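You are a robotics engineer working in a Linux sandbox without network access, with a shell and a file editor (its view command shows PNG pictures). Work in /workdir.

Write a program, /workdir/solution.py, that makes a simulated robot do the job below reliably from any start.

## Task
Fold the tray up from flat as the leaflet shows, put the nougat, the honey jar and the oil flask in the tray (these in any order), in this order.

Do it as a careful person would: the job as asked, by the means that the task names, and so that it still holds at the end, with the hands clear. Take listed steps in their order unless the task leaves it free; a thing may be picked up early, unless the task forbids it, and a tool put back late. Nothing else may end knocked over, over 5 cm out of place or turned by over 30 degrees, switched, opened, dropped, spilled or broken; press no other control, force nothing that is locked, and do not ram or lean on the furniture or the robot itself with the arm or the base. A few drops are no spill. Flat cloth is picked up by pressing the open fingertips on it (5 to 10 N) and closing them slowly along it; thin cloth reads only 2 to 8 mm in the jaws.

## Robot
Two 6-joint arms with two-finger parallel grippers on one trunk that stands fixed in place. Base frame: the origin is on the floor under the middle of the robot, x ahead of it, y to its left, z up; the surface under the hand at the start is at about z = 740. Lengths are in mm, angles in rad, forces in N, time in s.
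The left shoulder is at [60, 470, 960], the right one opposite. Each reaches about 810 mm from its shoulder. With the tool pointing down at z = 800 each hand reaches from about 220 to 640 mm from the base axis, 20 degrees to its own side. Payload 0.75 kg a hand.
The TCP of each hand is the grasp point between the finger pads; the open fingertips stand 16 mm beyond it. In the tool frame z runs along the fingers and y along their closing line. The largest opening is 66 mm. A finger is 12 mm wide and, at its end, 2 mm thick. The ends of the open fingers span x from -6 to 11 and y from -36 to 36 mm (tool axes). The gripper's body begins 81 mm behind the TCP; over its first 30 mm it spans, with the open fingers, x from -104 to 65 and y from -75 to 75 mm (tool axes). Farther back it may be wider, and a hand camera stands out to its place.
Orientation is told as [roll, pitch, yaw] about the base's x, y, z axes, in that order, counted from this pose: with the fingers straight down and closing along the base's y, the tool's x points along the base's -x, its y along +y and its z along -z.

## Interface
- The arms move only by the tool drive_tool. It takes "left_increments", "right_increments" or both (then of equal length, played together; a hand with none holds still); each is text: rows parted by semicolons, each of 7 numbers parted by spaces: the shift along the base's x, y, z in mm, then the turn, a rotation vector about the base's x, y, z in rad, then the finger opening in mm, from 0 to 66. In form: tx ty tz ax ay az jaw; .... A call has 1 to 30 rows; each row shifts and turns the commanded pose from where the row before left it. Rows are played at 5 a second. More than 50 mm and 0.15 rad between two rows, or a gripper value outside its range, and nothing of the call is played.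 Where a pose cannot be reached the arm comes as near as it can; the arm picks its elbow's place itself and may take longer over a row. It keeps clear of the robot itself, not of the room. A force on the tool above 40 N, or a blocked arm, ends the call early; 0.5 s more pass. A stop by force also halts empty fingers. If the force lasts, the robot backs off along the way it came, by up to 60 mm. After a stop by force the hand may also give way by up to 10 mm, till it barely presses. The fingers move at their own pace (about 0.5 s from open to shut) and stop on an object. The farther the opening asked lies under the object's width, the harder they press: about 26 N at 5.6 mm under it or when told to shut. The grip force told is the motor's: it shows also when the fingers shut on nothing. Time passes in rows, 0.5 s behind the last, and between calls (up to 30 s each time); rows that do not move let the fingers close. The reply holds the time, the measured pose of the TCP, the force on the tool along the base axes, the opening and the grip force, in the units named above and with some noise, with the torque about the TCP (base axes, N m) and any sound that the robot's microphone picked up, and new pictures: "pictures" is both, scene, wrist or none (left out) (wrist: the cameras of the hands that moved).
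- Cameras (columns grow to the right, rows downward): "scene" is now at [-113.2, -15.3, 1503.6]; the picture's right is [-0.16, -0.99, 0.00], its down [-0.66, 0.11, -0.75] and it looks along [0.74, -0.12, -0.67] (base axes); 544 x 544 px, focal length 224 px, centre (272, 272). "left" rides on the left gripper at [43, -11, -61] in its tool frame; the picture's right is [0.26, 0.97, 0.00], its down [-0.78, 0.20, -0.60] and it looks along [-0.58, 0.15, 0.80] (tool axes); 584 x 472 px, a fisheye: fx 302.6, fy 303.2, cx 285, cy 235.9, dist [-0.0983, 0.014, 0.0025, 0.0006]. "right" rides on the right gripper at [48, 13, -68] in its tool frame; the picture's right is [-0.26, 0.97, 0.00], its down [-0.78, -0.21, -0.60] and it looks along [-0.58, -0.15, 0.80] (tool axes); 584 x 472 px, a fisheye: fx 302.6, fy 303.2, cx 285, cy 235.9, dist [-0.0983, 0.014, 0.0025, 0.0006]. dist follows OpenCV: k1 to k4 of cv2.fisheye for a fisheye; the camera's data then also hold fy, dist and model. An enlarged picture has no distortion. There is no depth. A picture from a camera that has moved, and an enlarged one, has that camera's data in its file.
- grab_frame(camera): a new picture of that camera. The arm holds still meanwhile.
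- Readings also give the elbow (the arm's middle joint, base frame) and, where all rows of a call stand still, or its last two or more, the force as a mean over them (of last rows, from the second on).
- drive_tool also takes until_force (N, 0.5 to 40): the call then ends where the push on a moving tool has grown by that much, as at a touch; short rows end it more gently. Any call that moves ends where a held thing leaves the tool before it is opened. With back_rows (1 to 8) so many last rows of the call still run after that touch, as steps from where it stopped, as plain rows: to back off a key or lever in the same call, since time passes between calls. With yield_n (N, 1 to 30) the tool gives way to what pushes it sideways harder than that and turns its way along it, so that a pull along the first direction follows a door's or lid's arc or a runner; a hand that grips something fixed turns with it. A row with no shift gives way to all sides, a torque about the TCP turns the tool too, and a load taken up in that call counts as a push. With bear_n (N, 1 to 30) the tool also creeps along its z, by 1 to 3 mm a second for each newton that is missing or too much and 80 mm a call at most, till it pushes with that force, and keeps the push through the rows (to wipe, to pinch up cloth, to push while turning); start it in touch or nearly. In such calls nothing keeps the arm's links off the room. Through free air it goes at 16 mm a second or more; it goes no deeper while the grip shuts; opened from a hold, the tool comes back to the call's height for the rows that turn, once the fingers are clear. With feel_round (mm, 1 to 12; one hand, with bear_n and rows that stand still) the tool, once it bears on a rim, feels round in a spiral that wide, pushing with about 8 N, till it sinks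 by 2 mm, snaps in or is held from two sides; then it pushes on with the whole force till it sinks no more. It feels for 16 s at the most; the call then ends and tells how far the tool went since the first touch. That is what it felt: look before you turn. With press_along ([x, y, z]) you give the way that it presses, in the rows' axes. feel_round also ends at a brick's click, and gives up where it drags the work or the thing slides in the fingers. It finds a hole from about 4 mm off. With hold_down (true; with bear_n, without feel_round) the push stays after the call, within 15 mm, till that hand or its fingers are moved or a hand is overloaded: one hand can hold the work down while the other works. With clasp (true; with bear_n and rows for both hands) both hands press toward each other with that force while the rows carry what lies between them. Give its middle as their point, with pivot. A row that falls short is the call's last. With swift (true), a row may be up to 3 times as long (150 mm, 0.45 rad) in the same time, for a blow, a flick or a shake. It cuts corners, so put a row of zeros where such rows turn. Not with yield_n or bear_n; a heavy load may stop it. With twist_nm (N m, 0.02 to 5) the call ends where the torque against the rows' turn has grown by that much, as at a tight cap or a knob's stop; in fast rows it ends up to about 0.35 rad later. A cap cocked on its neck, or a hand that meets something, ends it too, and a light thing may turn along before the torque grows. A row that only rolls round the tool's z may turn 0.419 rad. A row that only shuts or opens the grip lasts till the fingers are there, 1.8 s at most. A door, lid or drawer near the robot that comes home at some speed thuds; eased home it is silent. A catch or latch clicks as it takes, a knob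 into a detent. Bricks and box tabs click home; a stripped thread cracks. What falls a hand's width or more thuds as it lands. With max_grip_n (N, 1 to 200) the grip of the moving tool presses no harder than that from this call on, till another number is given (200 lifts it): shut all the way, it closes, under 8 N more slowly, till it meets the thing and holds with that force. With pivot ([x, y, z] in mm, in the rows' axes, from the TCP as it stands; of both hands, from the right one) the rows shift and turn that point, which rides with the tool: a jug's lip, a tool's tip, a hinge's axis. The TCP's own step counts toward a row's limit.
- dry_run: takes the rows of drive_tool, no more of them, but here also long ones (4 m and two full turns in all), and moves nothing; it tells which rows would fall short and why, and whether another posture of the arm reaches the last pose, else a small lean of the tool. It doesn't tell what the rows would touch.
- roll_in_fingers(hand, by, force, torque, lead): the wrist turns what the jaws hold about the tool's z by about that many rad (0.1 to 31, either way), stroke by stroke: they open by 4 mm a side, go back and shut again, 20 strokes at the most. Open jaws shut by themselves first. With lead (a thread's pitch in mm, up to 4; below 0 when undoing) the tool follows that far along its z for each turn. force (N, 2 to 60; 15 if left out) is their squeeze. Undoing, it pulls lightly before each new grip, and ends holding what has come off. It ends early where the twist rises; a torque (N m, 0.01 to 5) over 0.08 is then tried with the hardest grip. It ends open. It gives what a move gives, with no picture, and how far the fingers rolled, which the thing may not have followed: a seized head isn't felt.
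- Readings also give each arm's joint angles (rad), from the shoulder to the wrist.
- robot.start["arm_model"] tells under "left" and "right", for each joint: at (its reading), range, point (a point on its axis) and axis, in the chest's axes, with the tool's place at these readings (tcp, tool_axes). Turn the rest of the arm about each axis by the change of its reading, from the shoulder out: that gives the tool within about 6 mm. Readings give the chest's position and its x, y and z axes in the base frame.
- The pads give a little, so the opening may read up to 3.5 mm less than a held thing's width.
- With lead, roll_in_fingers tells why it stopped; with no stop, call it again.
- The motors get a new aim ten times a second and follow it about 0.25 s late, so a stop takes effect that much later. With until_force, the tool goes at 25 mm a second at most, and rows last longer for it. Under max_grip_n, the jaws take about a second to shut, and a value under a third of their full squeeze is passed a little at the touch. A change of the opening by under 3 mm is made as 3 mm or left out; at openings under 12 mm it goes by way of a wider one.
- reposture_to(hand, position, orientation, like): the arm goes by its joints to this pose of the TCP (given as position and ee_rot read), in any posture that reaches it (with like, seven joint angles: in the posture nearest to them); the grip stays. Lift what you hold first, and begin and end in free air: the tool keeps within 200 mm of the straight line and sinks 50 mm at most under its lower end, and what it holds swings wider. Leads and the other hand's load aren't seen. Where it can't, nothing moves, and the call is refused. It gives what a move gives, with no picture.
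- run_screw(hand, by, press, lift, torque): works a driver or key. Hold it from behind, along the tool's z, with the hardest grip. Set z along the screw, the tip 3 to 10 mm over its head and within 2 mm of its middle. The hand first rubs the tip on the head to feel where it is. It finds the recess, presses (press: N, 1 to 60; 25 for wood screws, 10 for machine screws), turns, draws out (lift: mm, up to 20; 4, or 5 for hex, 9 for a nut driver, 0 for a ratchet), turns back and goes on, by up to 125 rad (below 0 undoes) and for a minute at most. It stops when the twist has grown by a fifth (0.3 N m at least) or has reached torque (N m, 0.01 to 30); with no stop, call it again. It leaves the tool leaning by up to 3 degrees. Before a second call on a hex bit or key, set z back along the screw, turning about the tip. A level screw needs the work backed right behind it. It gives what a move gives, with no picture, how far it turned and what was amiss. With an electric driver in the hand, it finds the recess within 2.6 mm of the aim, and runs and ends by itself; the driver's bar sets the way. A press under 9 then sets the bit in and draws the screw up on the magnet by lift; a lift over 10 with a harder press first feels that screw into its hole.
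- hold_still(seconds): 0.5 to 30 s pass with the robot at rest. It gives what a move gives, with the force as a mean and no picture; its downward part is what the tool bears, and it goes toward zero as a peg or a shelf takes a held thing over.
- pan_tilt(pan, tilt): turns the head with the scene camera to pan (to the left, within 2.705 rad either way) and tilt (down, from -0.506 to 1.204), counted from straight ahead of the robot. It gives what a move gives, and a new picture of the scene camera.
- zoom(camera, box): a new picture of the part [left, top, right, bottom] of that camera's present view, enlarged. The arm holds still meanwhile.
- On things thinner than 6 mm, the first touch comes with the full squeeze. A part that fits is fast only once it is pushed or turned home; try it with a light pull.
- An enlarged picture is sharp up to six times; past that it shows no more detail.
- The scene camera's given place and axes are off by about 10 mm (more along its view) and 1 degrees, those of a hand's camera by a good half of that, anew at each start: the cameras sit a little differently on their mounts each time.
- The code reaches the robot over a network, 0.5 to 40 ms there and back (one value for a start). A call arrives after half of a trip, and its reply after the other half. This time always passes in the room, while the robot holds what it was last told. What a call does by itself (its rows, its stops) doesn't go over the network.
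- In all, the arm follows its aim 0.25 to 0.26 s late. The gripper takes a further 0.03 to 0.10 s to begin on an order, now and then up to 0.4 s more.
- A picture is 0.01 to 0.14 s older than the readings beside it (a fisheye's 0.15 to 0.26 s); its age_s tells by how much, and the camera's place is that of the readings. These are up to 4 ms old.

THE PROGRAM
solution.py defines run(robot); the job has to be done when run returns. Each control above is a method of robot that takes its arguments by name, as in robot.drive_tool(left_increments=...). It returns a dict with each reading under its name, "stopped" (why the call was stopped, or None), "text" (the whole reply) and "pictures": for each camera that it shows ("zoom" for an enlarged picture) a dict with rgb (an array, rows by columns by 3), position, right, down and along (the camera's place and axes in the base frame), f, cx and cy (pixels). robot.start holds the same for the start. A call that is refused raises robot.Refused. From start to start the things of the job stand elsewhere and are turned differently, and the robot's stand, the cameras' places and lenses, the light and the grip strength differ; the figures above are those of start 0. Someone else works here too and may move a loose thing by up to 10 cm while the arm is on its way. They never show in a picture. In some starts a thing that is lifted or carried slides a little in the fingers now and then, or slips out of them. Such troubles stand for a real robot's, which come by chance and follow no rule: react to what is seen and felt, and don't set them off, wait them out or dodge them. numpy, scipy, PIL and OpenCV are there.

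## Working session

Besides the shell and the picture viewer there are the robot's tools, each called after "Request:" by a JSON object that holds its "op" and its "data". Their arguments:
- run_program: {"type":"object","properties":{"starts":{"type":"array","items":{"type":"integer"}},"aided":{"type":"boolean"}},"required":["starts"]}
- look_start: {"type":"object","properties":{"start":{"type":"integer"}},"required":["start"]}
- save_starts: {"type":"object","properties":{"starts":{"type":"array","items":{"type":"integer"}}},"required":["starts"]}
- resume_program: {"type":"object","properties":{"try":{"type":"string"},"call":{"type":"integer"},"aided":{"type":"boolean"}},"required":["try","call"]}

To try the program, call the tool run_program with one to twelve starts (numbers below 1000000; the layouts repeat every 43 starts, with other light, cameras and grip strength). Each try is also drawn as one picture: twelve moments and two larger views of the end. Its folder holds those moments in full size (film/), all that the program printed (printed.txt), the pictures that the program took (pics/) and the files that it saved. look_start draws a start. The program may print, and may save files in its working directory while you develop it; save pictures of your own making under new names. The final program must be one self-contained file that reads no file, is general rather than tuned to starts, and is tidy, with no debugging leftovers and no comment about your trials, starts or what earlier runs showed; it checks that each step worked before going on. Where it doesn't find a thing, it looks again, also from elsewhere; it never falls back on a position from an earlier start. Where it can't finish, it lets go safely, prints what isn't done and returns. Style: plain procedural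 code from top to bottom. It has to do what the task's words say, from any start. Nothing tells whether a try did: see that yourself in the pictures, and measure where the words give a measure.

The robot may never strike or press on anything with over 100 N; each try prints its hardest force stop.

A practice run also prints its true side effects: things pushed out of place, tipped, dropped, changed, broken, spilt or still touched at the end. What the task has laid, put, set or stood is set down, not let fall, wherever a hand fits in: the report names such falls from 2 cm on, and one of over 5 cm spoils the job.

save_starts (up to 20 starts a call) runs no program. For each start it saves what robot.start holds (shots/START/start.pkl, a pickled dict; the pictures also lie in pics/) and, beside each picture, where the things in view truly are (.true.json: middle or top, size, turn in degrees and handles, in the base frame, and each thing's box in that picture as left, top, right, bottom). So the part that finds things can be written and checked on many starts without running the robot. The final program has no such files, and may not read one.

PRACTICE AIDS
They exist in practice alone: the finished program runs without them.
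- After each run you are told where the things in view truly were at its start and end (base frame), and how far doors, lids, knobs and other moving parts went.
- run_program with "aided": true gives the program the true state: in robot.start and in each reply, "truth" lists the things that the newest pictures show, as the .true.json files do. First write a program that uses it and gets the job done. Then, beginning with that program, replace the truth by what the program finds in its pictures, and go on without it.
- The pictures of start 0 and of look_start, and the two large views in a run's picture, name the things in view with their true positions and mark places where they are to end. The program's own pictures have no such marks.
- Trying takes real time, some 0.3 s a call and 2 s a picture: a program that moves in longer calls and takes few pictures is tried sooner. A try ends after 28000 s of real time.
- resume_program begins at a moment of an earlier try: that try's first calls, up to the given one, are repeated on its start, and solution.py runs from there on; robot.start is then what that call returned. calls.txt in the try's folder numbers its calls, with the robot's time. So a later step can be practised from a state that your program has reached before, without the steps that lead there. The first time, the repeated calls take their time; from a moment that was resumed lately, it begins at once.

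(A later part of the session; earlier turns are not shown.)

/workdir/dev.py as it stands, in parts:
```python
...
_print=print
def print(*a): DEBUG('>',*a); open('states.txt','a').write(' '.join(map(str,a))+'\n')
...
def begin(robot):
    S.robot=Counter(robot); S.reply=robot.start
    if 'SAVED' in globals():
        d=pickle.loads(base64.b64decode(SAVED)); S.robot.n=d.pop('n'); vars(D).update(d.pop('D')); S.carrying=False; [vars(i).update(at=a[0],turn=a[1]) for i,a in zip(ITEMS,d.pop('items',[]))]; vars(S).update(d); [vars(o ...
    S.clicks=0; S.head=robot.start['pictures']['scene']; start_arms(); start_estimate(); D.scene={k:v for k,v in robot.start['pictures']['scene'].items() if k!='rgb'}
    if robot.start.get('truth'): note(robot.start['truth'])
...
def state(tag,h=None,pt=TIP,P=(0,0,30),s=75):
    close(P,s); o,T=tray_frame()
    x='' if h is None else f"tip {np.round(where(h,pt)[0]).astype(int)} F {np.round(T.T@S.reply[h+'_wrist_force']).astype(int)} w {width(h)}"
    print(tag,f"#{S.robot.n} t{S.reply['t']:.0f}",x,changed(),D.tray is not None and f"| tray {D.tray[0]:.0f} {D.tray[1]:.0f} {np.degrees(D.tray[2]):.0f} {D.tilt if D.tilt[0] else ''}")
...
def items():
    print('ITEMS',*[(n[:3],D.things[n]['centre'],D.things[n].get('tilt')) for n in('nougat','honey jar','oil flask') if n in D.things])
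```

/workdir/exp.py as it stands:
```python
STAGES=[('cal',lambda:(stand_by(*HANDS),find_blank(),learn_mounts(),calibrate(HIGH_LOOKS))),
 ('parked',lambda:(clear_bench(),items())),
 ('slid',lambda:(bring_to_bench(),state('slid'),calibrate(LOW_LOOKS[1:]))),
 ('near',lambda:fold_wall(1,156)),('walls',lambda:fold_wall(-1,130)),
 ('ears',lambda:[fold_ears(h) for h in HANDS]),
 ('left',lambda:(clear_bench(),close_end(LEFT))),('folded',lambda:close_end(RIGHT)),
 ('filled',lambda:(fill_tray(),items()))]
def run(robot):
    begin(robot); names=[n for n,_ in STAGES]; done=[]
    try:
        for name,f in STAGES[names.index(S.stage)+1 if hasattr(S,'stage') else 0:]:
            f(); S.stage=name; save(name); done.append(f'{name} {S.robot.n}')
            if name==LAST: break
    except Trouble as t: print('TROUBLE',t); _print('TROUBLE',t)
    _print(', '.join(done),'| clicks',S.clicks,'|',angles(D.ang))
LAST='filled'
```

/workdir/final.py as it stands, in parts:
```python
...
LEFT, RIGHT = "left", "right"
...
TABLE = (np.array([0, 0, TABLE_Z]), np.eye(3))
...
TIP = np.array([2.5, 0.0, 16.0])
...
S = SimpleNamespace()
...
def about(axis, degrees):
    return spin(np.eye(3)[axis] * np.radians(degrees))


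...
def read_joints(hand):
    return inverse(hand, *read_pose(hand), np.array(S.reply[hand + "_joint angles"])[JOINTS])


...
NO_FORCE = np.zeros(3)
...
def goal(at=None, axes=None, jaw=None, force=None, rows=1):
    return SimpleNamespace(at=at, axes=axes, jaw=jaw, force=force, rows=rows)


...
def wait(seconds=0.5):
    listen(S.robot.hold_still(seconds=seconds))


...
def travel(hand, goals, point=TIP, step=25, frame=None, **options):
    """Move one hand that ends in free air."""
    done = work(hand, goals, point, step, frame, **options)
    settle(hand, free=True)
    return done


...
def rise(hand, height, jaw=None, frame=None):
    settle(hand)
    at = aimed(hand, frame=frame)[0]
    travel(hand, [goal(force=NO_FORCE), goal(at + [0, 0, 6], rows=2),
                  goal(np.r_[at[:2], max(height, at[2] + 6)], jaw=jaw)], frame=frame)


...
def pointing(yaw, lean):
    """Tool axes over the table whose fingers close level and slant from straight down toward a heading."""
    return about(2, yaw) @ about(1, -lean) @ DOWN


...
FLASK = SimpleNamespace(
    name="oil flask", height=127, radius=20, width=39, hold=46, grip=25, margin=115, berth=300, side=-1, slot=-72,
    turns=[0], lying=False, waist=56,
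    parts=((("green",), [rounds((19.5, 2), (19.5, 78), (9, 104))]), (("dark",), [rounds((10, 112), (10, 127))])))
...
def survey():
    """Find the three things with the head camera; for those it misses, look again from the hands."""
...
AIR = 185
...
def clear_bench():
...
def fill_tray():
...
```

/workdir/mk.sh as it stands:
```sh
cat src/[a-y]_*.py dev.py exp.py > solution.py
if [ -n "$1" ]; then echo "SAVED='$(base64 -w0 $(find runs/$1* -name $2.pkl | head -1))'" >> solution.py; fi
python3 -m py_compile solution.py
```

Request:
{"op": "run_program", "data": {"starts": [27,28,29,30,31], "aided": false}}

```text
start 27: the program ran to its end; ended at 1027 s after 729 calls; force stops 0; side effects: none; picture: runs/078_start27/film.png
truly, at the start (base frame, mm): tray middle [379.0, -42.0, 741.0], turned -82.0 degrees; nougat middle [563.0, 0.0, 756.0], turned -84.0 degrees; tray inside top [383.0, -41.0, 743.0], turned -82.0 degrees; honey jar middle [497.0, 196.0, 772.0], turned -150.0 degrees; oil flask middle [276.0, -453.0, 803.0], turned 115.0 degrees; tray right outer wall middle [400.0, -185.0, 741.0], turned to 0.0 degrees (shut 90.0, open 0.0); tray right wall top middle [404.0, -215.0, 741.0], turned to 0.0 degrees (shut 90.0, open 0.0); tray right inner wall middle [408.0, -244.0, 741.0], turned to 0.0 degrees (shut 90.0, open 0.0); tray right front ear middle [309.0, -198.0, 741.0], turned to 0.0 degrees (shut 90.0, open 0.0); tray right back ear middle [490.0, -172.0, 741.0], turned to 0.0 degrees (shut 90.0, open 0.0); tray left wall top middle [354.0, 131.0, 741.0], turned to 0.0 degrees (shut 90.0, open 0.0); tray left outer wall middle [359.0, 102.0, 741.0], turned to 0.0 degrees (shut 90.0, open 0.0); tray front wall middle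 [287.0, -55.0, 741.0], turned to 0.0 degrees (shut 90.0, open 0.0); tray left inner wall middle [350.0, 160.0, 741.0], turned to 0.0 degrees (shut 90.0, open 0.0); tray left front ear middle [268.0, 88.0, 741.0], turned to 0.0 degrees (shut 90.0, open 0.0); tray back wall middle [471.0, -29.0, 741.0], turned to 0.0 degrees (shut 90.0, open 0.0)
truly, at the end (base frame, mm): tray middle [387.0, -8.0, 741.0], turned -86.0 degrees; nougat middle [384.0, 51.0, 759.0], turned -85.0 degrees; tray inside top [391.0, -8.0, 743.0], turned -86.0 degrees; honey jar middle [389.0, -24.0, 775.0], turned 152.0 degrees; oil flask middle [394.0, -80.0, 806.0], turned 89.0 degrees; tray right wall top middle [394.0, -123.0, 795.0], turned to 85.6 degrees (shut 90.0, open 0.0); tray left wall top middle [380.0, 107.0, 795.0], turned to 85.9 degrees (shut 90.0, open 0.0); tray right outer wall middle [394.0, -127.0, 768.0], turned to 89.5 degrees (shut 90.0, open 0.0); tray right inner wall middle [394.0, -119.0, 769.0], turned to 93.6 degrees (shut 90.0, open 0.0); tray left outer wall middle [380.0, 110.0, 768.0], turned to 89.5 degrees (shut 90.0, open 0.0); tray left inner wall middle [380.0, 103.0, 769.0], turned to 93.4 degrees (shut 90.0, open 0.0)
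truly, parts that move: tray right outer wall turns from 90 (shut) to 0 (open) degrees: 0 at the start, -0.1 to 90.5 on the way, 89.5 at the end; tray right wall top turns from 90 (shut) to 0 (open) degrees: 0 at the start, 0 to 99.4 on the way, 85.6 at the end; tray right inner wall turns from 90 (shut) to 0 (open) degrees: 0 at the start, 0 to 109.8 on the way, 93.6 at the end; tray right front ear turns from 90 (shut) to 0 (open) degrees: 0 at the start, -17.3 to 149.8 on the way, 89.6 at the end; tray right back ear turns from 90 (shut) to 0 (open) degrees: 0 at the start, -0.1 to 148.8 on the way, 89.6 at the end; tray left wall top turns from 90 (shut) to 0 (open) degrees: 0 at the start, 0 to 98.7 on the way, 85.9 at the end; tray left outer wall turns from 90 (shut) to 0 (open) degrees: 0 at the start, -0.1 to 90.6 on the way, 89.5 at the end; tray front wall turns from 90 (shut) to 0 (open) degrees: 0 at the start, 0 to 142.4 on the way, 89.4 at the end
Done: the tray is folded, and the nougat, the honey jar and the oil flask are in it.

start 28: the program ran to its end; ended at 1109 s after 803 calls; force stops 0; side effects: none; picture: runs/078_start28/film.png
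truly, at the start (base frame, mm): tray middle [329.0, 79.0, 741.0], turned -91.0 degrees; nougat middle [564.0, 247.0, 756.0], turned 10.0 degrees; tray inside top [333.0, 79.0, 743.0], turned -91.0 degrees; honey jar middle [412.0, 411.0, 772.0], turned 133.0 degrees; oil flask middle [317.0, -404.0, 803.0], turned 87.0 degrees; tray right outer wall middle [327.0, -66.0, 741.0], turned to 0.0 degrees (shut 90.0, open 0.0); tray right wall top middle [327.0, -96.0, 741.0], turned to 0.0 degrees (shut 90.0, open 0.0); tray left outer wall middle [330.0, 224.0, 741.0], turned to 0.0 degrees (shut 90.0, open 0.0); tray right inner wall middle [326.0, -125.0, 741.0], turned to 0.0 degrees (shut 90.0, open 0.0); tray left wall top middle [330.0, 254.0, 741.0], turned to 0.0 degrees (shut 90.0, open 0.0); tray left back ear middle [422.0, 222.0, 741.0], turned to 0.0 degrees (shut 90.0, open 0.0); tray right back ear middle [419.0, -66.0, 741.0], turned to 0.0 degrees (shut 90.0, open 0.0); tray left inner wall middle [331.0, 283.0, 741.0], turned to 0.0 degrees (shut 90.0, open 0.0); tray right front ear middle [235.0, -65.0, 741.0], turned to 0.0 degrees (shut 90.0, open 0.0); tray left front ear middle [238.0, 224.0, 741.0], turned to 0.0 degrees (shut 90.0, open 0.0); tray back wall middle [422.0, 78.0, 741.0], turned to 0.0 degrees (shut 90.0, open 0.0)
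truly, at the end (base frame, mm): tray middle [371.0, 12.0, 741.0], turned -90.0 degrees; nougat middle [373.0, 78.0, 759.0], turned -91.0 degrees; tray inside top [375.0, 12.0, 743.0], turned -90.0 degrees; honey jar middle [373.0, -1.0, 775.0], turned 57.0 degrees; oil flask middle [372.0, -62.0, 806.0], turned 162.0 degrees; tray left wall top middle [371.0, 127.0, 795.0], turned to 84.6 degrees (shut 90.0, open 0.0); tray right wall top middle [370.0, -104.0, 795.0], turned to 85.4 degrees (shut 90.0, open 0.0); tray left front ear middle [334.0, 127.0, 767.0], turned to 89.6 degrees (shut 90.0, open 0.0); tray left outer wall middle [371.0, 130.0, 768.0], turned to 89.5 degrees (shut 90.0, open 0.0); tray left inner wall middle [371.0, 123.0, 769.0], turned to 94.5 degrees (shut 90.0, open 0.0); tray right outer wall middle [370.0, -107.0, 768.0], turned to 89.5 degrees (shut 90.0, open 0.0); tray right inner wall middle [370.0, -100.0, 769.0], turned to 93.8 degrees (shut 90.0, open 0.0)
truly, parts that move: tray right outer wall turns from 90 (shut) to 0 (open) degrees: 0 at the start, -0.1 to 90.5 on the way, 89.5 at the end; tray right wall top turns from 90 (shut) to 0 (open) degrees: 0 at the start, -0.1 to 98.8 on the way, 85.4 at the end; tray left outer wall turns from 90 (shut) to 0 (open) degrees: 0 at the start, -0.1 to 90.6 on the way, 89.5 at the end; tray right inner wall turns from 90 (shut) to 0 (open) degrees: 0 at the start, -0.2 to 111.3 on the way, 93.8 at the end; tray left wall top turns from 90 (shut) to 0 (open) degrees: 0 at the start, -1 to 99.4 on the way, 84.6 at the end; tray left back ear turns from 90 (shut) to 0 (open) degrees: 0 at the start, 0 to 149.2 on the way, 89.6 at the end; tray right back ear turns from 90 (shut) to 0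 (open) degrees: 0 at the start, 0 to 149.7 on the way, 89.6 at the end; tray left inner wall turns from 90 (shut) to 0 (open) degrees: 0 at the start, 0 to 112.6 on the way, 94.5 at the end
Done: the tray is folded, and the nougat, the honey jar and the oil flask are in it.

start 29: the program ran to its end; ended at 1141 s after 811 calls; force stops 0; side effects: none; picture: runs/078_start29/film.png
truly, at the start (base frame, mm): tray middle [480.0, -56.0, 741.0], turned 118.0 degrees; nougat middle [380.0, 397.0, 756.0], turned 72.0 degrees; tray inside top [477.0, -58.0, 743.0], turned 118.0 degrees; honey jar middle [478.0, 311.0, 772.0], turned -166.0 degrees; oil flask middle [266.0, -191.0, 803.0], turned 127.0 degrees; tray right inner wall middle [385.0, 125.0, 741.0], turned to 0.0 degrees (shut 90.0, open 0.0); tray right wall top middle [399.0, 99.0, 741.0], turned to 0.0 degrees (shut 90.0, open 0.0); tray right outer wall middle [413.0, 72.0, 741.0], turned to 0.0 degrees (shut 90.0, open 0.0); tray right front ear middle [494.0, 115.0, 741.0], turned to 0.0 degrees (shut 90.0, open 0.0); tray right back ear middle [332.0, 29.0, 741.0], turned to 0.0 degrees (shut 90.0, open 0.0); tray back wall middle [398.0, -99.0, 741.0], turned to 0.0 degrees (shut 90.0, open 0.0); tray left back ear middle [467.0, -226.0, 741.0], turned to 0.0 degrees (shut 90.0, open 0.0); tray front wall middle [563.0, -12.0, 741.0], turned to 0.0 degrees (shut 90.0, open 0.0); tray left outer wall middle [548.0, -184.0, 741.0], turned to 0.0 degrees (shut 90.0, open 0.0); gift tray leaflet middle [748.0, 131.0, 873.0], turned -85.0 degrees; tray left wall top middle [562.0, -210.0, 741.0], turned to 0.0 degrees (shut 90.0, open 0.0)
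truly, at the end (base frame, mm): tray middle [381.0, -3.0, 741.0], turned 91.0 degrees; nougat middle [381.0, 59.0, 759.0], turned -88.0 degrees; tray inside top [377.0, -3.0, 743.0], turned 91.0 degrees; honey jar middle [385.0, -15.0, 775.0], turned 124.0 degrees; oil flask middle [386.0, -75.0, 806.0], turned 171.0 degrees; tray right wall top middle [378.0, 112.0, 795.0], turned to 85.5 degrees (shut 90.0, open 0.0); tray left wall top middle [384.0, -118.0, 795.0], turned to 86.6 degrees (shut 90.0, open 0.0); tray right back ear middle [341.0, 111.0, 767.0], turned to 89.6 degrees (shut 90.0, open 0.0); tray right outer wall middle [378.0, 115.0, 768.0], turned to 89.5 degrees (shut 90.0, open 0.0); tray right inner wall middle [379.0, 108.0, 769.0], turned to 93.7 degrees (shut 90.0, open 0.0); tray left outer wall middle [384.0, -122.0, 768.0], turned to 89.5 degrees (shut 90.0, open 0.0); tray left inner wall middle [383.0, -115.0, 769.0], turned to 92.6 degrees (shut 90.0, open 0.0)
truly, parts that move: tray right inner wall turns from 90 (shut) to 0 (open) degrees: 0 at the start, 0 to 111.2 on the way, 93.7 at the end; tray right wall top turns from 90 (shut) to 0 (open) degrees: 0 at the start, -0.1 to 99 on the way, 85.5 at the end; tray right outer wall turns from 90 (shut) to 0 (open) degrees: 0 at the start, -0.1 to 90.6 on the way, 89.5 at the end; tray right front ear turns from 90 (shut) to 0 (open) degrees: 0 at the start, -2 to 148.6 on the way, 89.6 at the end; tray right back ear turns from 90 (shut) to 0 (open) degrees: 0 at the start, -22.9 to 160.3 on the way, 89.6 at the end; tray back wall turns from 90 (shut) to 0 (open) degrees: 0 at the start, 0 to 144.4 on the way, 89.4 at the end; tray left back ear turns from 90 (shut) to 0 (open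) degrees: 0 at the start, -22.9 to 151.3 on the way, 89.6 at the end; tray front wall turns from 90 (shut) to 0 (open) degrees: 0 at the start, 0 to 135.3 on the way, 89.6 at the end
Done: the tray is folded, and the nougat, the honey jar and the oil flask are in it.

start 30: the program ran to its end; ended at 1090 s after 804 calls; force stops 0; side effects: none; picture: runs/078_start30/film.png
truly, at the start (base frame, mm): tray middle [371.0, 28.0, 741.0], turned 68.0 degrees; nougat middle [493.0, 310.0, 756.0], turned -94.0 degrees; tray inside top [367.0, 29.0, 743.0], turned 68.0 degrees; honey jar middle [204.0, 174.0, 772.0], turned 117.0 degrees; oil flask middle [225.0, -358.0, 803.0], turned -13.0 degrees; tray right back ear middle [341.0, 196.0, 741.0], turned to 0.0 degrees (shut 90.0, open 0.0); tray right outer wall middle [426.0, 162.0, 741.0], turned to 0.0 degrees (shut 90.0, open 0.0); tray right wall top middle [438.0, 189.0, 741.0], turned to 0.0 degrees (shut 90.0, open 0.0); tray right inner wall middle [449.0, 216.0, 741.0], turned to 0.0 degrees (shut 90.0, open 0.0); tray back wall middle [285.0, 63.0, 741.0], turned to 0.0 degrees (shut 90.0, open 0.0); tray right front ear middle [511.0, 126.0, 741.0], turned to 0.0 degrees (shut 90.0, open 0.0); tray front wall middle [457.0, -8.0, 741.0], turned to 0.0 degrees (shut 90.0, open 0.0); porch pitcher middle [710.0, -560.0, 824.0], turned 35.0 degrees; tray left back ear middle [231.0, -71.0, 741.0], turned to 0.0 degrees (shut 90.0, open 0.0); tray left outer wall middle [315.0, -106.0, 741.0], turned to 0.0 degrees (shut 90.0, open 0.0); tray left inner wall middle [293.0, -161.0, 741.0], turned to 0.0 degrees (shut 90.0, open 0.0)
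truly, at the end (base frame, mm): tray middle [382.0, -3.0, 741.0], turned 89.0 degrees; nougat middle [384.0, 58.0, 759.0], turned -91.0 degrees; tray inside top [378.0, -3.0, 743.0], turned 89.0 degrees; honey jar middle [384.0, -15.0, 775.0], turned 39.0 degrees; oil flask middle [382.0, -78.0, 806.0], turned 77.0 degrees; tray right wall top middle [384.0, 112.0, 795.0], turned to 85.9 degrees (shut 90.0, open 0.0); tray left wall top middle [380.0, -119.0, 795.0], turned to 84.7 degrees (shut 90.0, open 0.0); tray right back ear middle [347.0, 112.0, 767.0], turned to 89.6 degrees (shut 90.0, open 0.0); tray right outer wall middle [384.0, 115.0, 768.0], turned to 89.5 degrees (shut 90.0, open 0.0); tray right inner wall middle [384.0, 108.0, 769.0], turned to 93.3 degrees (shut 90.0, open 0.0); tray left outer wall middle [380.0, -122.0, 768.0], turned to 89.5 degrees (shut 90.0, open 0.0); tray left inner wall middle [380.0, -115.0, 769.0], turned to 94.5 degrees (shut 90.0, open 0.0)
truly, parts that move: tray right back ear turns from 90 (shut) to 0 (open) degrees: 0 at the start, -23 to 148.9 on the way, 89.6 at the end; tray right outer wall turns from 90 (shut) to 0 (open) degrees: 0 at the start, -0.1 to 90.5 on the way, 89.5 at the end; tray right wall top turns from 90 (shut) to 0 (open) degrees: 0 at the start, 0 to 98.8 on the way, 85.9 at the end; tray right inner wall turns from 90 (shut) to 0 (open) degrees: 0 at the start, -0.2 to 110.8 on the way, 93.3 at the end; tray back wall turns from 90 (shut) to 0 (open) degrees: 0 at the start, 0 to 144.4 on the way, 89.4 at the end; tray right front ear turns from 90 (shut) to 0 (open) degrees: 0 at the start, 0 to 148.2 on the way, 89.6 at the end; tray front wall turns from 90 (shut) to 0 (open) degrees: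 0 at the start, 0 to 129.6 on the way, 89.6 at the end; tray left back ear turns from 90 (shut) to 0 (open) degrees: 0 at the start, -23 to 149.8 on the way, 89.6 at the end
Done: the tray is folded, and the nougat, the honey jar and the oil flask are in it.

start 31: the program ran to its end; ended at 1132 s after 813 calls; force stops 0; side effects: none; picture: runs/078_start31/film.png
truly, at the start (base frame, mm): tray middle [482.0, 13.0, 741.0], turned 80.0 degrees; nougat middle [388.0, 223.0, 756.0], turned -119.0 degrees; tray inside top [478.0, 14.0, 743.0], turned 80.0 degrees; honey jar middle [329.0, 318.0, 772.0], turned 10.0 degrees; oil flask middle [542.0, -370.0, 803.0], turned -55.0 degrees; tray right back ear middle [417.0, 171.0, 741.0], turned to 0.0 degrees (shut 90.0, open 0.0); tray right outer wall middle [507.0, 156.0, 741.0], turned to 0.0 degrees (shut 90.0, open 0.0); tray left back ear middle [367.0, -113.0, 741.0], turned to 0.0 degrees (shut 90.0, open 0.0); tray back wall middle [390.0, 29.0, 741.0], turned to 0.0 degrees (shut 90.0, open 0.0); tray right wall top middle [512.0, 185.0, 741.0], turned to 0.0 degrees (shut 90.0, open 0.0); tray right inner wall middle [517.0, 214.0, 741.0], turned to 0.0 degrees (shut 90.0, open 0.0); tray left outer wall middle [457.0, -130.0, 741.0], turned to 0.0 degrees (shut 90.0, open 0.0); tray left wall top middle [452.0, -159.0, 741.0], turned to 0.0 degrees (shut 90.0, open 0.0); tray left inner wall middle [447.0, -188.0, 741.0], turned to 0.0 degrees (shut 90.0, open 0.0); tray right front ear middle [598.0, 139.0, 741.0], turned to 0.0 degrees (shut 90.0, open 0.0); tray left front ear middle [547.0, -145.0, 741.0], turned to 0.0 degrees (shut 90.0, open 0.0)
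truly, at the end (base frame, mm): tray middle [381.0, -8.0, 741.0], turned 90.0 degrees; nougat middle [383.0, 53.0, 759.0], turned -90.0 degrees; tray inside top [377.0, -8.0, 743.0], turned 90.0 degrees; honey jar middle [385.0, -23.0, 775.0], turned -50.0 degrees; oil flask middle [384.0, -83.0, 806.0], turned 20.0 degrees; tray right wall top middle [381.0, 107.0, 795.0], turned to 86.0 degrees (shut 90.0, open 0.0); tray left wall top middle [381.0, -124.0, 795.0], turned to 85.1 degrees (shut 90.0, open 0.0); tray right back ear middle [344.0, 107.0, 767.0], turned to 89.6 degrees (shut 90.0, open 0.0); tray right outer wall middle [381.0, 110.0, 768.0], turned to 89.5 degrees (shut 90.0, open 0.0); tray left outer wall middle [381.0, -127.0, 768.0], turned to 89.5 degrees (shut 90.0, open 0.0); tray right inner wall middle [381.0, 103.0, 769.0], turned to 93.2 degrees (shut 90.0, open 0.0); tray left inner wall middle [381.0, -120.0, 769.0], turned to 94.1 degrees (shut 90.0, open 0.0)
truly, parts that move: tray right back ear turns from 90 (shut) to 0 (open) degrees: 0 at the start, -17.4 to 149.5 on the way, 89.6 at the end; tray right outer wall turns from 90 (shut) to 0 (open) degrees: 0 at the start, -0.1 to 90.6 on the way, 89.5 at the end; tray left back ear turns from 90 (shut) to 0 (open) degrees: 0 at the start, -17.4 to 148.4 on the way, 89.6 at the end; tray back wall turns from 90 (shut) to 0 (open) degrees: 0 at the start, 0 to 142.4 on the way, 89.4 at the end; tray right wall top turns from 90 (shut) to 0 (open) degrees: 0 at the start, 0 to 98.8 on the way, 86 at the end; tray right inner wall turns from 90 (shut) to 0 (open) degrees: 0 at the start, 0 to 111.6 on the way, 93.2 at the end; tray left outer wall turns from 90 (shut) to 0 (open)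 degrees: 0 at the start, -0.1 to 90.5 on the way, 89.5 at the end; tray left wall top turns from 90 (shut) to 0 (open) degrees: 0 at the start, 0 to 98.7 on the way, 85.1 at the end
Done: the tray is folded, and the nougat, the honey jar and the oil flask are in it.
```

```bash
cd /workdir && cp solution.py old/final_078.py && mkdir -p old/078 && cp src/*.py old/078/ && ls runs/078_start30 runs/078_start30/film && grep -E "STOP|plan|spot oil" runs/075_start23/log.txt | tail -22 | cut -c1-220; tail -12 runs/075_start23/states.txt
```

```text
runs/078_start30:
calls.txt
film
film.png
pics
printed.txt
solution.py

runs/078_start30/film:
00_0s.png
01_35s.png
02_84s.png
03_125s.png
04_176s.png
05_246s.png
06_379s.png
07_528s.png
08_651s.png
09_763s.png
10_942s.png
11_1090s.png
914 spot oil flask left 0.24 [ 363. -203.] 0 [np.float64(0.22), np.float64(0.1), np.float64(0.22)]
921 spot oil flask right 0.25 [ 346. -327.] 0 [np.float64(0.22), np.float64(0.23), np.float64(0.14)]
926 spot oil flask right 0.2 [ 344. -302.] 0 [np.float64(0.18), np.float64(0.12), np.float64(0.15)]
927 plan oil flask None
931 spot oil flask scene 0.1 [ 324. -328.] 0 [np.float64(0.09), np.float64(0.1), np.float64(0.09)]
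931 spot oil flask scene 0 None 0 []
934 spot oil flask left 0.21 [ 369. -207.] 0 [np.float64(0.2), np.float64(0.08), np.float64(0.2)]
938 spot oil flask right 0.24 [ 364. -284.] 0 [np.float64(0.22), np.float64(0.16), np.float64(0.23)]
944 spot oil flask right 0.19 [ 361. -292.] 0 [np.float64(0.16), np.float64(0.13), np.float64(0.14)]
945 plan oil flask None
949 spot oil flask scene 0.1 [ 322. -326.] 0 [np.float64(0.09), np.float64(0.1), np.float64(0.09)]
949 spot oil flask scene 0 None 0 []
952 spot oil flask left 0.22 [ 365. -222.] 0 [np.float64(0.21), np.float64(0.17), np.float64(0.22)]
959 spot oil flask right 0.3 [ 344. -336.] 0 [np.float64(0.18), np.float64(0.26), np.float64(0.15)]
966 spot oil flask right 0.2 [ 344. -305.] 0 [np.float64(0.18), np.float64(0.15), np.float64(0.16)]
967 plan oil flask None
971 spot oil flask scene 0.1 [ 322. -326.] 0 [np.float64(0.09), np.float64(0.1), np.float64(0.09)]
971 spot oil flask scene 0 None 0 []
974 spot oil flask left 0.23 [ 366. -219.] 0 [np.float64(0.22), np.float64(0.14), np.float64(0.22)]
981 spot oil flask right 0.28 [ 348. -340.] 0 [np.float64(0.22), np.float64(0.24), np.float64(0.15)]
988 spot oil flask right 0.21 [ 348. -305.] 0 [np.float64(0.18), np.float64(0.17), np.float64(0.17)]
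989 plan oil flask None
shape [90. 83. 96.] : #689 t896  N=89 Ri=99 | tray 386 -4 90 
seated #697 t907 tip [-111    1   56] F [ 3 -5 30] w 59.5 Rt=86 Ri=93 | tray 386 -4 90 
shape [90. 83. 96.] : #702 t914   | tray 386 -4 90 
CHECKPOINT folded 707
took g4.0 #724 t943 tip [483 -16   9] F [1 2 1] w 45.9  | tray 385 -4 90 
set True #744 t966 tip [62 -1  5] F [ 0 -1  6] w 46.0  | tray 385 -4 90 
took g23.5 #765 t993 tip [ 492 -183   30] F [ 0 -2  0] w 51.1  | tray 382 -3 90 
set True #784 t1017 tip [-11  -1  29] F [ 1 -1 11] w 51.1  | tray 382 -3 90 
took g23.0 #803 t1043 tip [-482   59   57] F [ 0 -1  1] w 38.2  | tray 382 -3 90 
  # 806 row 13 (right hand): the held thing left the tool; the commanded pose is n
set False #807 t1049 tip [-296   32   81] F [ 0 -1  2] w 0.6  | tray 382 -3 90 
TROUBLE the oil flask is not in the tray
```

View /workdir/runs/078_start30/film.png

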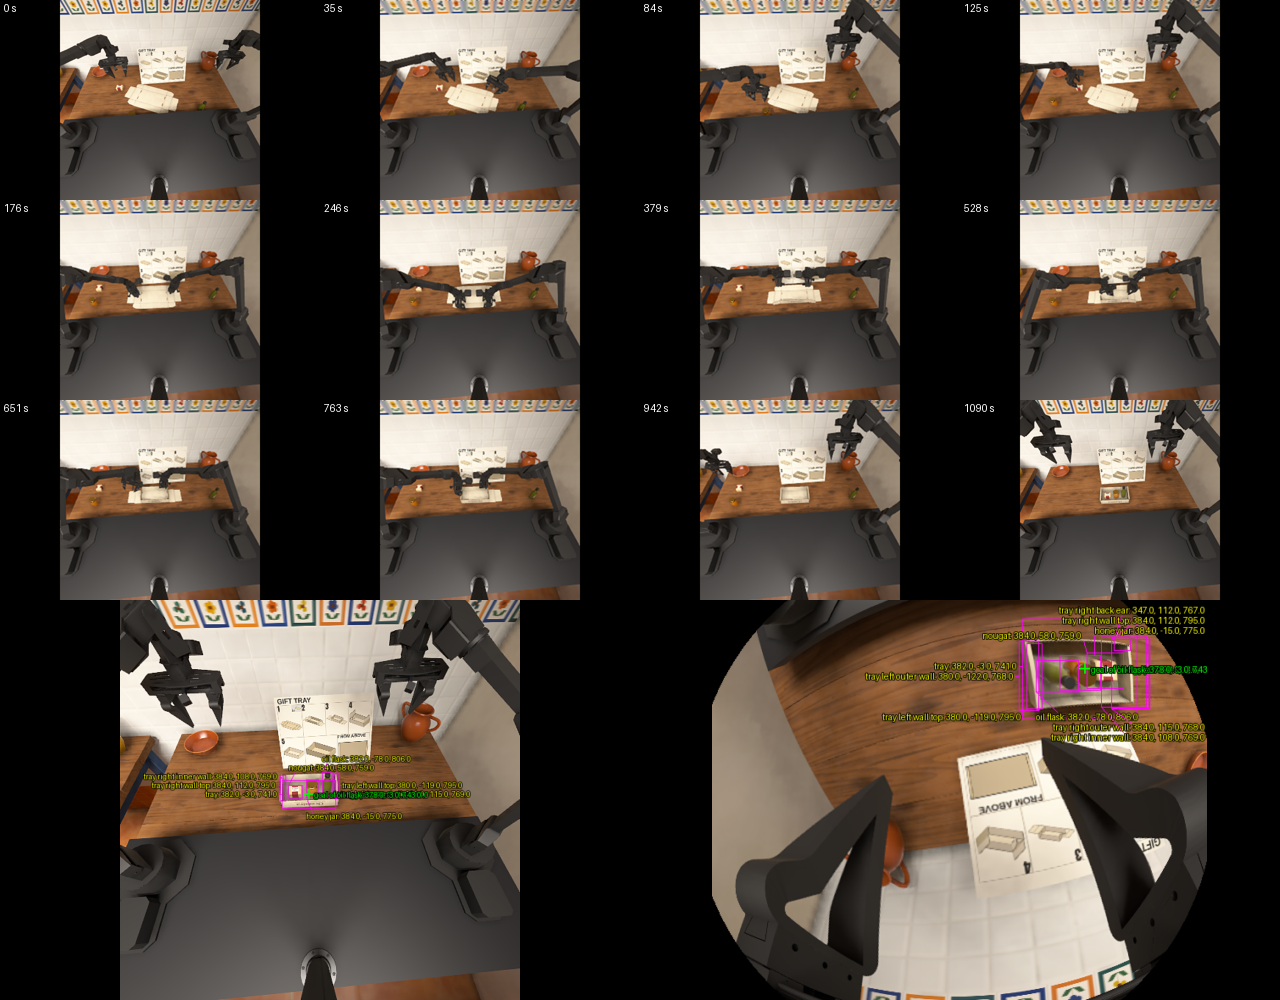

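```bash
cd /workdir && cp exp.py exp_stages.py && cat > exp_right.py <<'EOF'
def run(robot):
    begin(robot); S.robot.n=806; S.carrying=None
    for h,o in S.order.items():
        o.q,o.slack,o.load,o.extra=read_joints(h),*np.zeros((3,6)); o.force=NO_FORCE; o.jaw=66 if h==LEFT else 0
    try:
        travel(RIGHT,[goal(jaw=55,rows=4)],max_grip_n=200); rise(RIGHT,AIR,frame=TABLE)
        fill_tray(); items()
    except Trouble as t: print('TROUBLE',t); _print('TROUBLE',t)
EOF
cp exp_right.py exp.py && sh mk.sh 075_start23 folded; cp exp_stages.py exp.py; sed -n 803,808p runs/075_start23/calls.txt | cut -c1-150
```

```text
803 1042.7 s zoom
804 1044.2 s drive_tool
805 1045.0 s drive_tool
806 1048.7 s drive_tool
807 1048.7 s zoom
808 1050.5 s drive_tool
```

Request:
{"op": "resume_program", "data": {"try": "runs/075_start23", "call": 806, "aided": true}}

```text
start 23: the program ran to its end; ended at 1101 s after 39 calls; force stops 0; side effects: none; picture: runs/079_start23/film.png
truly, at the start (base frame, mm): tray middle [487.0, 22.0, 741.0], turned -72.0 degrees; nougat middle [394.0, 479.0, 756.0], turned 16.0 degrees; tray inside top [490.0, 23.0, 743.0], turned -72.0 degrees; honey jar middle [507.0, 349.0, 772.0], turned -61.0 degrees; oil flask middle [319.0, -185.0, 803.0], turned 27.0 degrees; tray front wall middle [398.0, -7.0, 741.0], turned to 0.0 degrees (shut 90.0, open 0.0); tray right front ear middle [443.0, -144.0, 741.0], turned to 0.0 degrees (shut 90.0, open 0.0); tray left front ear middle [355.0, 131.0, 741.0], turned to 0.0 degrees (shut 90.0, open 0.0); tray left inner wall middle [424.0, 216.0, 741.0], turned to 0.0 degrees (shut 90.0, open 0.0); tray left wall top middle [433.0, 188.0, 741.0], turned to 0.0 degrees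 (shut 90.0, open 0.0); tray left outer wall middle [442.0, 160.0, 741.0], turned to 0.0 degrees (shut 90.0, open 0.0); tray right outer wall middle [531.0, -117.0, 741.0], turned to 0.0 degrees (shut 90.0, open 0.0); tray left back ear middle [530.0, 187.0, 741.0], turned to 0.0 degrees (shut 90.0, open 0.0); tray right wall top middle [540.0, -145.0, 741.0], turned to 0.0 degrees (shut 90.0, open 0.0); tray right inner wall middle [549.0, -173.0, 741.0], turned to 0.0 degrees (shut 90.0, open 0.0); tray back wall middle [575.0, 50.0, 741.0], turned to 0.0 degrees (shut 90.0, open 0.0)
truly, at the end (base frame, mm): tray middle [382.0, -3.0, 741.0], turned -90.0 degrees; nougat middle [384.0, 62.0, 759.0], turned -89.0 degrees; tray inside top [386.0, -3.0, 743.0], turned -90.0 degrees; honey jar middle [389.0, -13.0, 775.0], turned -140.0 degrees; oil flask middle [387.0, -75.0, 806.0], turned 86.0 degrees; tray right wall top middle [383.0, -118.0, 795.0], turned to 86.0 degrees (shut 90.0, open 0.0); tray left wall top middle [381.0, 112.0, 795.0], turned to 85.4 degrees (shut 90.0, open 0.0); tray right outer wall middle [383.0, -122.0, 768.0], turned to 89.5 degrees (shut 90.0, open 0.0); tray left front ear middle [344.0, 112.0, 767.0], turned to 89.6 degrees (shut 90.0, open 0.0); tray left outer wall middle [381.0, 115.0, 768.0], turned to 89.5 degrees (shut 90.0, open 0.0); tray right inner wall middle [383.0, -115.0, 769.0], turned to 93.2 degrees (shut 90.0, open 0.0); tray left inner wall middle [381.0, 108.0, 769.0], turned to 93.8 degrees (shut 90.0, open 0.0); tray right back ear middle [420.0, -118.0, 767.0], turned to 89.6 degrees (shut 90.0, open 0.0); tray left back ear middle [418.0, 112.0, 767.0], turned to 89.6 degrees (shut 90.0, open 0.0)
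truly, parts that move: tray front wall turns from 90 (shut) to 0 (open) degrees: 0 at the start, 0 to 89.4 on the way, 89.4 at the end; tray right front ear turns from 90 (shut) to 0 (open) degrees: 0 at the start, 0 to 0 on the way, 0 at the end; tray left front ear turns from 90 (shut) to 0 (open) degrees: 0 at the start, 0 to 89.6 on the way, 89.6 at the end; tray left inner wall turns from 90 (shut) to 0 (open) degrees: 0 at the start, 0 to 93.8 on the way, 93.8 at the end; tray left wall top turns from 90 (shut) to 0 (open) degrees: 0 at the start, 0 to 85.4 on the way, 85.4 at the end; tray left outer wall turns from 90 (shut) to 0 (open) degrees: 0 at the start, 0 to 89.5 on the way, 89.5 at the end; tray right outer wall turns from 90 (shut) to 0 (open) degrees: 0 at the start, 0 to 89.5 on the way, 89.5 at the end; tray left back ear turns from 90 (shut) to 0 (open) degrees: 0 at the start, 0 to 89.6 on the way, 89.6 at the end
```

```bash
cd /workdir && cat runs/079_start23/states.txt; grep -E "spot|plan|STOP" runs/079_start23/log.txt | cut -c1-330; cat tl.py
```

```text
took g22.3 #823 t1073 tip [-215   20   46] F [-2  2  2] w 38.2  | tray 382 -3 90 
set True #839 t1091 tip [-71   0  49] F [0 0 7] w 38.2  | tray 382 -3 90 
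ITEMS ('nou', [384.0, 62.0, 759.0], 0) ('hon', [389.0, -13.0, 775.0], 0) ('oil', [387.0, -75.0, 806.0], 0)
812 spot nougat scene {'score': 0.46, 'lying': 0.0, 'turn': 88.0, 'at': [384.0, 60.0]} [0.46, 0.0]
812 spot honey jar scene {'score': 0.6, 'lying': 0.0, 'turn': 0.0, 'at': [388.0, -16.0]} [0.6, 0.6]
812 spot oil flask scene {'score': 0.7, 'lying': 0.0, 'turn': 0.0, 'at': [366.0, -220.0]} [0.7, 0.72]
817 spot oil flask right {'score': 0.68, 'lying': 0.0, 'turn': 0.0, 'at': [367.0, -220.0]} [0.61, 0.36]
817 plan oil flask namespace(hand='right', grip=array([ 0,  0, 46]), yaw=45, lean=15, place=array([386.1, -77.9,  49. ]), last_yaw=np.float64(90.64328232897856), last_lean=15)
845 spot nougat scene {'score': 0.45, 'lying': 0.0, 'turn': 88.0, 'at': [384.0, 60.0]} [0.45, 0.0]
845 spot honey jar scene {'score': 0.62, 'lying': 0.0, 'turn': 0.0, 'at': [388.0, -16.0]} [0.62, 0.62]
845 spot oil flask scene {'score': 0.66, 'lying': 0.0, 'turn': 0.0, 'at': [388.0, -78.0]} [0.66, 0.64]
import glob,json,pickle,sys,time
exec(''.join(open(f).read() for f in sorted(glob.glob('src/[a-y]_*.py'))))
np.set_printoptions(precision=2,suppress=True,linewidth=200)
def load(f):
    c=json.load(open(f+'.json')); c['rgb']=cv2.imread(f+'.png')[...,::-1].copy(); return c
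def things(s):
    T={}
    for c in ['scene','left','right']:
        for t in json.load(open(f'shots/{s}/pics/000_{c}.true.json'))['things']: T[t['name']]=t
    return T
def boot(s):
    S.reply=pickle.load(open(f'shots/{s}/start.pkl','rb')); S.arm={h:arm_model(h) for h in HANDS}; start_estimate()
def DEBUG(*a): S.dbg=a
def load_calls(run):
    calls=[]; f=open(run+'/calls.pkl','rb')
    while True:
        try: calls.append(pickle.load(f))
        except EOFError: break
    return {c[0]:c for c in calls}
def checkpoint(run,name):
    d=pickle.load(open(f'{run}/{name}.pkl','rb')); d.pop('n'); d.pop('D'); d.pop('items'); vars(S).update(d)
def picture_of(run,calls,n):
    c=calls[n][2]['camera']; S.reply=calls[n-1][3]; q=read_joints(c); P=read_pose(c); cam=P[0]+P[1]@S.mount[c][0]
    fs=sorted(glob.glob(f'{run}/pics/*_{c}.json'))
    f=min(fs,key=lambda f:np.linalg.norm(np.array(json.load(open(f))['position'])-cam))
    p=load(f[:-5]); p['camera']=c; p['joints']=q; p['file']=f; return p
```

```bash
cd /workdir && awk '$1>=803 && $1<=850' runs/075_start23/log.txt | cut -c1-190; echo; grep -E "spot|plan|STOP" runs/076_start23/log.txt | cut -c1-250 | sed -n 14,30p; cat runs/076_start23/states.txt
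```

```text
803 > took g23.0 #803 t1043 tip [-482   59   57] F [ 0 -1  1] w 38.2  | tray 382 -3 90 
804 swing r n4 aim 332 -488 82 err -0.5 -0.0 -0.4 rot -0.1 -0.0 -0.0 F 0 0 0 | 0 0 -7 jaw 0 38.2 23 
805 carry r n1 aim 332 -488 82 err -0.2 -0.2 0.7 rot -0.1 -0.0 -0.0 F 0 0 0 | -2 0 -5 jaw 0 38.2 23 
806 >   # 806 row 13 (right hand): the held thing left the tool; the commanded pose is n
806 swing r n18 aim 367 -219 82 err -11.2 -82.6 -0.9 rot 0.3 0.2 -17.9 F 0 0 0 | 0 0 2 jaw 0 0.6 0 STOP
807 > set False #807 t1049 tip [-296   32   81] F [ 0 -1  2] w 0.6  | tray 382 -3 90 
808 move_item r n4 aim -296 32 81 err -0.6 -0.0 -0.1 rot 0.0 0.1 -0.1 F 0 0 0 | -1 1 0 jaw 55 54.6 0 
809 rise r n7 aim 356 -303 185 err -0.6 -1.2 -1.5 rot -0.1 0.0 -0.0 F 0 0 0 | 0 -1 -3 jaw 55 54.6 0 
810 stand_by l n2 aim 330 240 400 err -0.6 2.1 -2.3 rot 0.2 -0.0 0.2 F 0 0 0 | 6 -4 3 jaw 66 66.0 0 
810 stand_by r n10 aim 330 -240 400 err 5.0 3.2 -4.1 rot -1.1 0.3 0.1 F 0 0 0 | -4 -4 -4 jaw 66 65.5 0 
811 search scene [  0.8 380.   -8.    1.6]
813 spot nougat scene 0.46 [384.  60.] 88 [np.float64(0.46), np.float64(0.45)]
813 spot honey jar scene 0.58 [390. -16.] 0 [np.float64(0.57), np.float64(0.58), np.float64(0.58)]
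813 spot oil flask scene 0.1 [ 324. -328.] 0 [np.float64(0.09), np.float64(0.1), np.float64(0.09)]
813 spot oil flask scene 0 None 0 []
814 survey l n8 aim 380 300 230 err -3.2 1.0 -0.9 rot -0.7 0.8 -0.1 F 0 0 0 | -0 -0 2 jaw 66 66.0 0 
816 spot oil flask left 0.23 [ 366. -215.] 0 [np.float64(0.22), np.float64(0.1), np.float64(0.22)]
817 stand_by l n8 aim 330 240 400 err 1.8 -0.6 -2.4 rot 0.6 -0.2 -0.1 F 0 0 0 | -4 4 -4 jaw 66 66.0 0 
818 swing r n11 aim 366 -215 185 err -1.4 1.7 -0.4 rot -0.4 0.7 0.1 F 0 0 0 | 0 1 3 jaw 66 65.5 0 
819 approach r n3 aim 366 -215 149 err -1.1 -0.3 -3.9 rot -0.2 0.8 0.5 F 0 0 0 | 1 0 2 jaw 66 65.5 0 
820 approach r n1 aim 366 -215 149 err -0.4 -1.3 -4.6 rot -0.1 0.3 -0.2 F 0 0 0 | 3 4 -0 jaw 66 65.5 0 
821 approach r n1 aim 366 -215 149 err -1.2 -1.8 -2.8 rot -0.4 0.1 -0.4 F 0 0 0 | -0 -2 -4 jaw 66 65.5 0 
822 approach r n1 aim 366 -215 149 err -0.0 -0.1 0.2 rot -0.3 0.0 -0.0 F 0 0 0 | -1 -0 -4 jaw 66 65.5 0 
824 spot oil flask right 0.28 [ 346. -329.] 0 [np.float64(0.19), np.float64(0.25), np.float64(0.28)]
825 rise r n5 aim 366 -215 185 err 0.8 0.3 0.5 rot 0.2 -0.1 0.0 F 0 0 0 | -0 -0 -3 jaw 66 65.5 0 
826 swing r n4 aim 346 -329 185 err 2.1 2.6 4.5 rot 0.5 -0.5 0.3 F 0 0 0 | 4 1 -0 jaw 66 65.5 0 
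827 approach r n4 aim 346 -329 149 err -2.3 -1.4 -0.1 rot -0.1 0.0 -0.3 F 0 0 0 | 0 0 3 jaw 66 65.5 0 
829 spot oil flask right 0.2 [ 343. -303.] 0 [np.float64(0.18), np.float64(0.13), np.float64(0.17)]
830 rise r n5 aim 344 -331 185 err -2.7 -2.3 -1.9 rot -0.5 0.3 0.2 F 0 0 0 | -0 1 -5 jaw 66 65.5 0 
830 plan oil flask None
831 stand_by l n2 aim 330 240 400 err -0.5 -2.3 0.7 rot 0.1 0.4 0.2 F 0 0 0 | 2 -2 -0 jaw 66 66.0 0 
831 stand_by r n8 aim 330 -240 400 err 4.6 1.6 -2.1 rot -0.7 0.1 0.0 F 0 0 0 | -4 -4 -5 jaw 66 65.5 0 
832 search scene [  0.8 380.   -8.    1.6]
834 spot nougat scene 0.45 [384.  60.] 88 [np.float64(0.45), np.float64(0.45)]
834 spot honey jar scene 0.59 [390. -16.] 0 [np.float64(0.58), np.float64(0.59), np.float64(0.59)]
834 spot oil flask scene 0.1 [ 328. -330.] 0 [np.float64(0.09), np.float64(0.1), np.float64(0.09)]
834 spot oil flask scene 0 None 0 []
835 survey l n8 aim 380 300 230 err -3.3 2.6 2.1 rot -0.8 1.0 -0.2 F 0 0 0 | 0 -1 2 jaw 66 66.0 0 
837 spot oil flask left 0.23 [ 365. -220.] 0 [np.float64(0.21), np.float64(0.15), np.float64(0.22)]
838 stand_by l n8 aim 330 240 400 err 2.0 0.2 -3.5 rot 0.9 -0.4 -0.1 F 0 0 0 | -3 4 -3 jaw 66 66.0 0 
839 swing r n11 aim 365 -220 185 err -2.0 -0.1 -3.2 rot -0.6 0.9 0.2 F 0 0 0 | 0 1 2 jaw 66 65.5 0 
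840 approach r n3 aim 365 -220 149 err -0.4 -0.9 -4.5 rot -0.0 0.5 0.1 F 0 0 0 | 1 1 2 jaw 66 65.5 0 
841 approach r n1 aim 365 -220 149 err -0.1 -1.7 -4.1 rot -0.3 0.4 -0.5 F 0 0 0 | -0 0 -5 jaw 66 65.5 0 
842 approach r n1 aim 365 -220 149 err -0.3 -0.4 -0.7 rot -0.1 0.1 -0.3 F 0 0 0 | 1 0 -3 jaw 66 65.5 0 
844 spot oil flask right 0.29 [ 345. -333.] 0 [np.float64(0.22), np.float64(0.26), np.float64(0.15)]
845 rise r n5 aim 365 -220 185 err 1.2 1.3 0.5 rot 0.1 -0.1 0.1 F 0 0 0 | -0 -0 -5 jaw 66 65.5 0 
846 swing r n4 aim 345 -333 185 err 3.4 2.7 6.6 rot 0.5 -1.1 0.3 F 0 0 0 | 5 3 -1 jaw 66 65.5 0 
847 approach r n4 aim 345 -333 149 err -2.4 -0.4 0.1 rot -0.0 0.3 0.4 F 0 0 0 | 0 1 3 jaw 66 65.5 0 
849 spot oil flask right 0.2 [ 374. -229.] 0 [np.float64(0.17), np.float64(0.13), np.float64(0.18)]
850 rise r n5 aim 343 -334 185 err -0.8 -0.6 -1.7 rot 0.2 -0.1 -0.1 F 0 0 0 | 0 -1 -2 jaw 66 65.5 0 
850 plan oil flask None

788 spot oil flask scene {'score': 0.69, 'lying': 0.0, 'turn': 0.0, 'at': [332.0, -488.0]} [0.69, 0.67]
793 spot oil flask right {'score': 0.67, 'lying': 0.0, 'turn': 0.0, 'at': [333.0, -488.0]} [0.61, 0.37]
793 plan oil flask namespace(hand='right', grip=array([ 0,  0, 58]), yaw=0, lean=15, place=array([386.1, -77.9,  61. ]), last_yaw=np.float64(90.64328232897856), last_lean=15)
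805 swing r n8 aim 368 -219 146 err -1.5 0.6 -41.8 rot 0.0 0.0 -0.0 F 0 0 0 | -1 0 1 jaw 0 0.0 3 STOP
812 spot nougat scene {'score': 0.41, 'lying': 0.0, 'turn': 88.0, 'at': [386.0, 64.0]} [0.41, 0.0]
812 spot honey jar scene {'score': 0.59, 'lying': 0.0, 'turn': 0.0, 'at': [390.0, -12.0]} [0.59, 0.62]
812 spot oil flask scene {'score': 0.49, 'lying': 1.0, 'turn': 78.0, 'at': [378.0, -196.0]} [0.14, 0.49]
819 spot oil flask right {'score': 0.32, 'lying': 1.0, 'turn': 312.0, 'at': [390.0, -266.0]} [0.17, 0.28]
825 spot oil flask right {'score': 0.43, 'lying': 1.0, 'turn': 78.0, 'at': [380.0, -198.0]} [0.23, 0.41]
830 spot oil flask right {'score': 0.27, 'lying': 0.0, 'turn': 0.0, 'at': [308.0, -213.0]} [0.24, 0.28]
836 spot oil flask right {'score': 0.47, 'lying': 1.0, 'turn': 78.0, 'at': [381.0, -189.0]} [0.27, 0.45]
837 plan oil flask None
841 spot nougat scene {'score': 0.42, 'lying': 0.0, 'turn': 88.0, 'at': [386.0, 64.0]} [0.42, 0.0]
841 spot honey jar scene {'score': 0.6, 'lying': 0.0, 'turn': 0.0, 'at': [390.0, -12.0]} [0.6, 0.63]
841 spot oil flask scene {'score': 0.49, 'lying': 1.0, 'turn': 78.0, 'at': [380.0, -198.0]} [0.13, 0.49]
848 spot oil flask right {'score': 0.27, 'lying': 0.0, 'turn': 0.0, 'at': [306.0, -216.0]} [0.24, 0.26]
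855 spot oil flask right {'score': 0.46, 'lying': 1.0, 'turn': 78.0, 'at': [381.0, -189.0]} [0.27, 0.44]
took g4.5 #723 t943 tip [483 -17   9] F [ 0 -2  0] w 45.8  | tray 385 -4 90 
set True #742 t967 tip [62 -1  6] F [5 4 6] w 45.9  | tray 385 -4 90 
took g22.9 #764 t996 tip [ 492 -182   30] F [ 0  1 -1] w 51.1  | tray 386 -4 90 
set True #782 t1019 tip [-11  -2  30] F [-3 -3 10] w 51.1  | tray 386 -4 90 
took g22.4 #800 t1045 tip [-481   57   59] F [ 0 -1  1] w 38.2  | tray 386 -4 90 
  # 805 row 4 (right hand): the held thing left the tool; the commanded pose is no
set False #806 t1055 tip [-212   21  104] F [0 1 1] w 0.0  | tray 386 5 90 
TROUBLE the oil flask is not in the tray
```

```bash
cd /workdir && cat > exp_right.py <<'EOF'
def topple(item,heading_,z):
    h=LEFT if item.at[1]>0 else RIGHT; d=about(2,heading_)[:,0]; P=np.r_[item.at,z]
    travel(h,[goal(np.r_[(P-50*d)[:2],AIR],pointing(0,10),0),goal(P-50*d)],frame=TABLE)
    travel(h,[goal(P+45*d)],TIP,5,TABLE); rise(h,AIR,66,TABLE); wait(3); state('toppled %d'%heading_); items()
def run(robot):
    begin(robot); S.carrying=None
    try:
        survey()
        for heading_ in (90,0,135,45):
            topple(FLASK,heading_,112)
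            clear_bench(); state('righted'); items()
    except Trouble as t: print('TROUBLE',t); _print('TROUBLE',t)
EOF
cp exp_right.py exp.py && sh mk.sh 075_start23 folded; cp exp_stages.py exp.py
```

```text
(no output)
```

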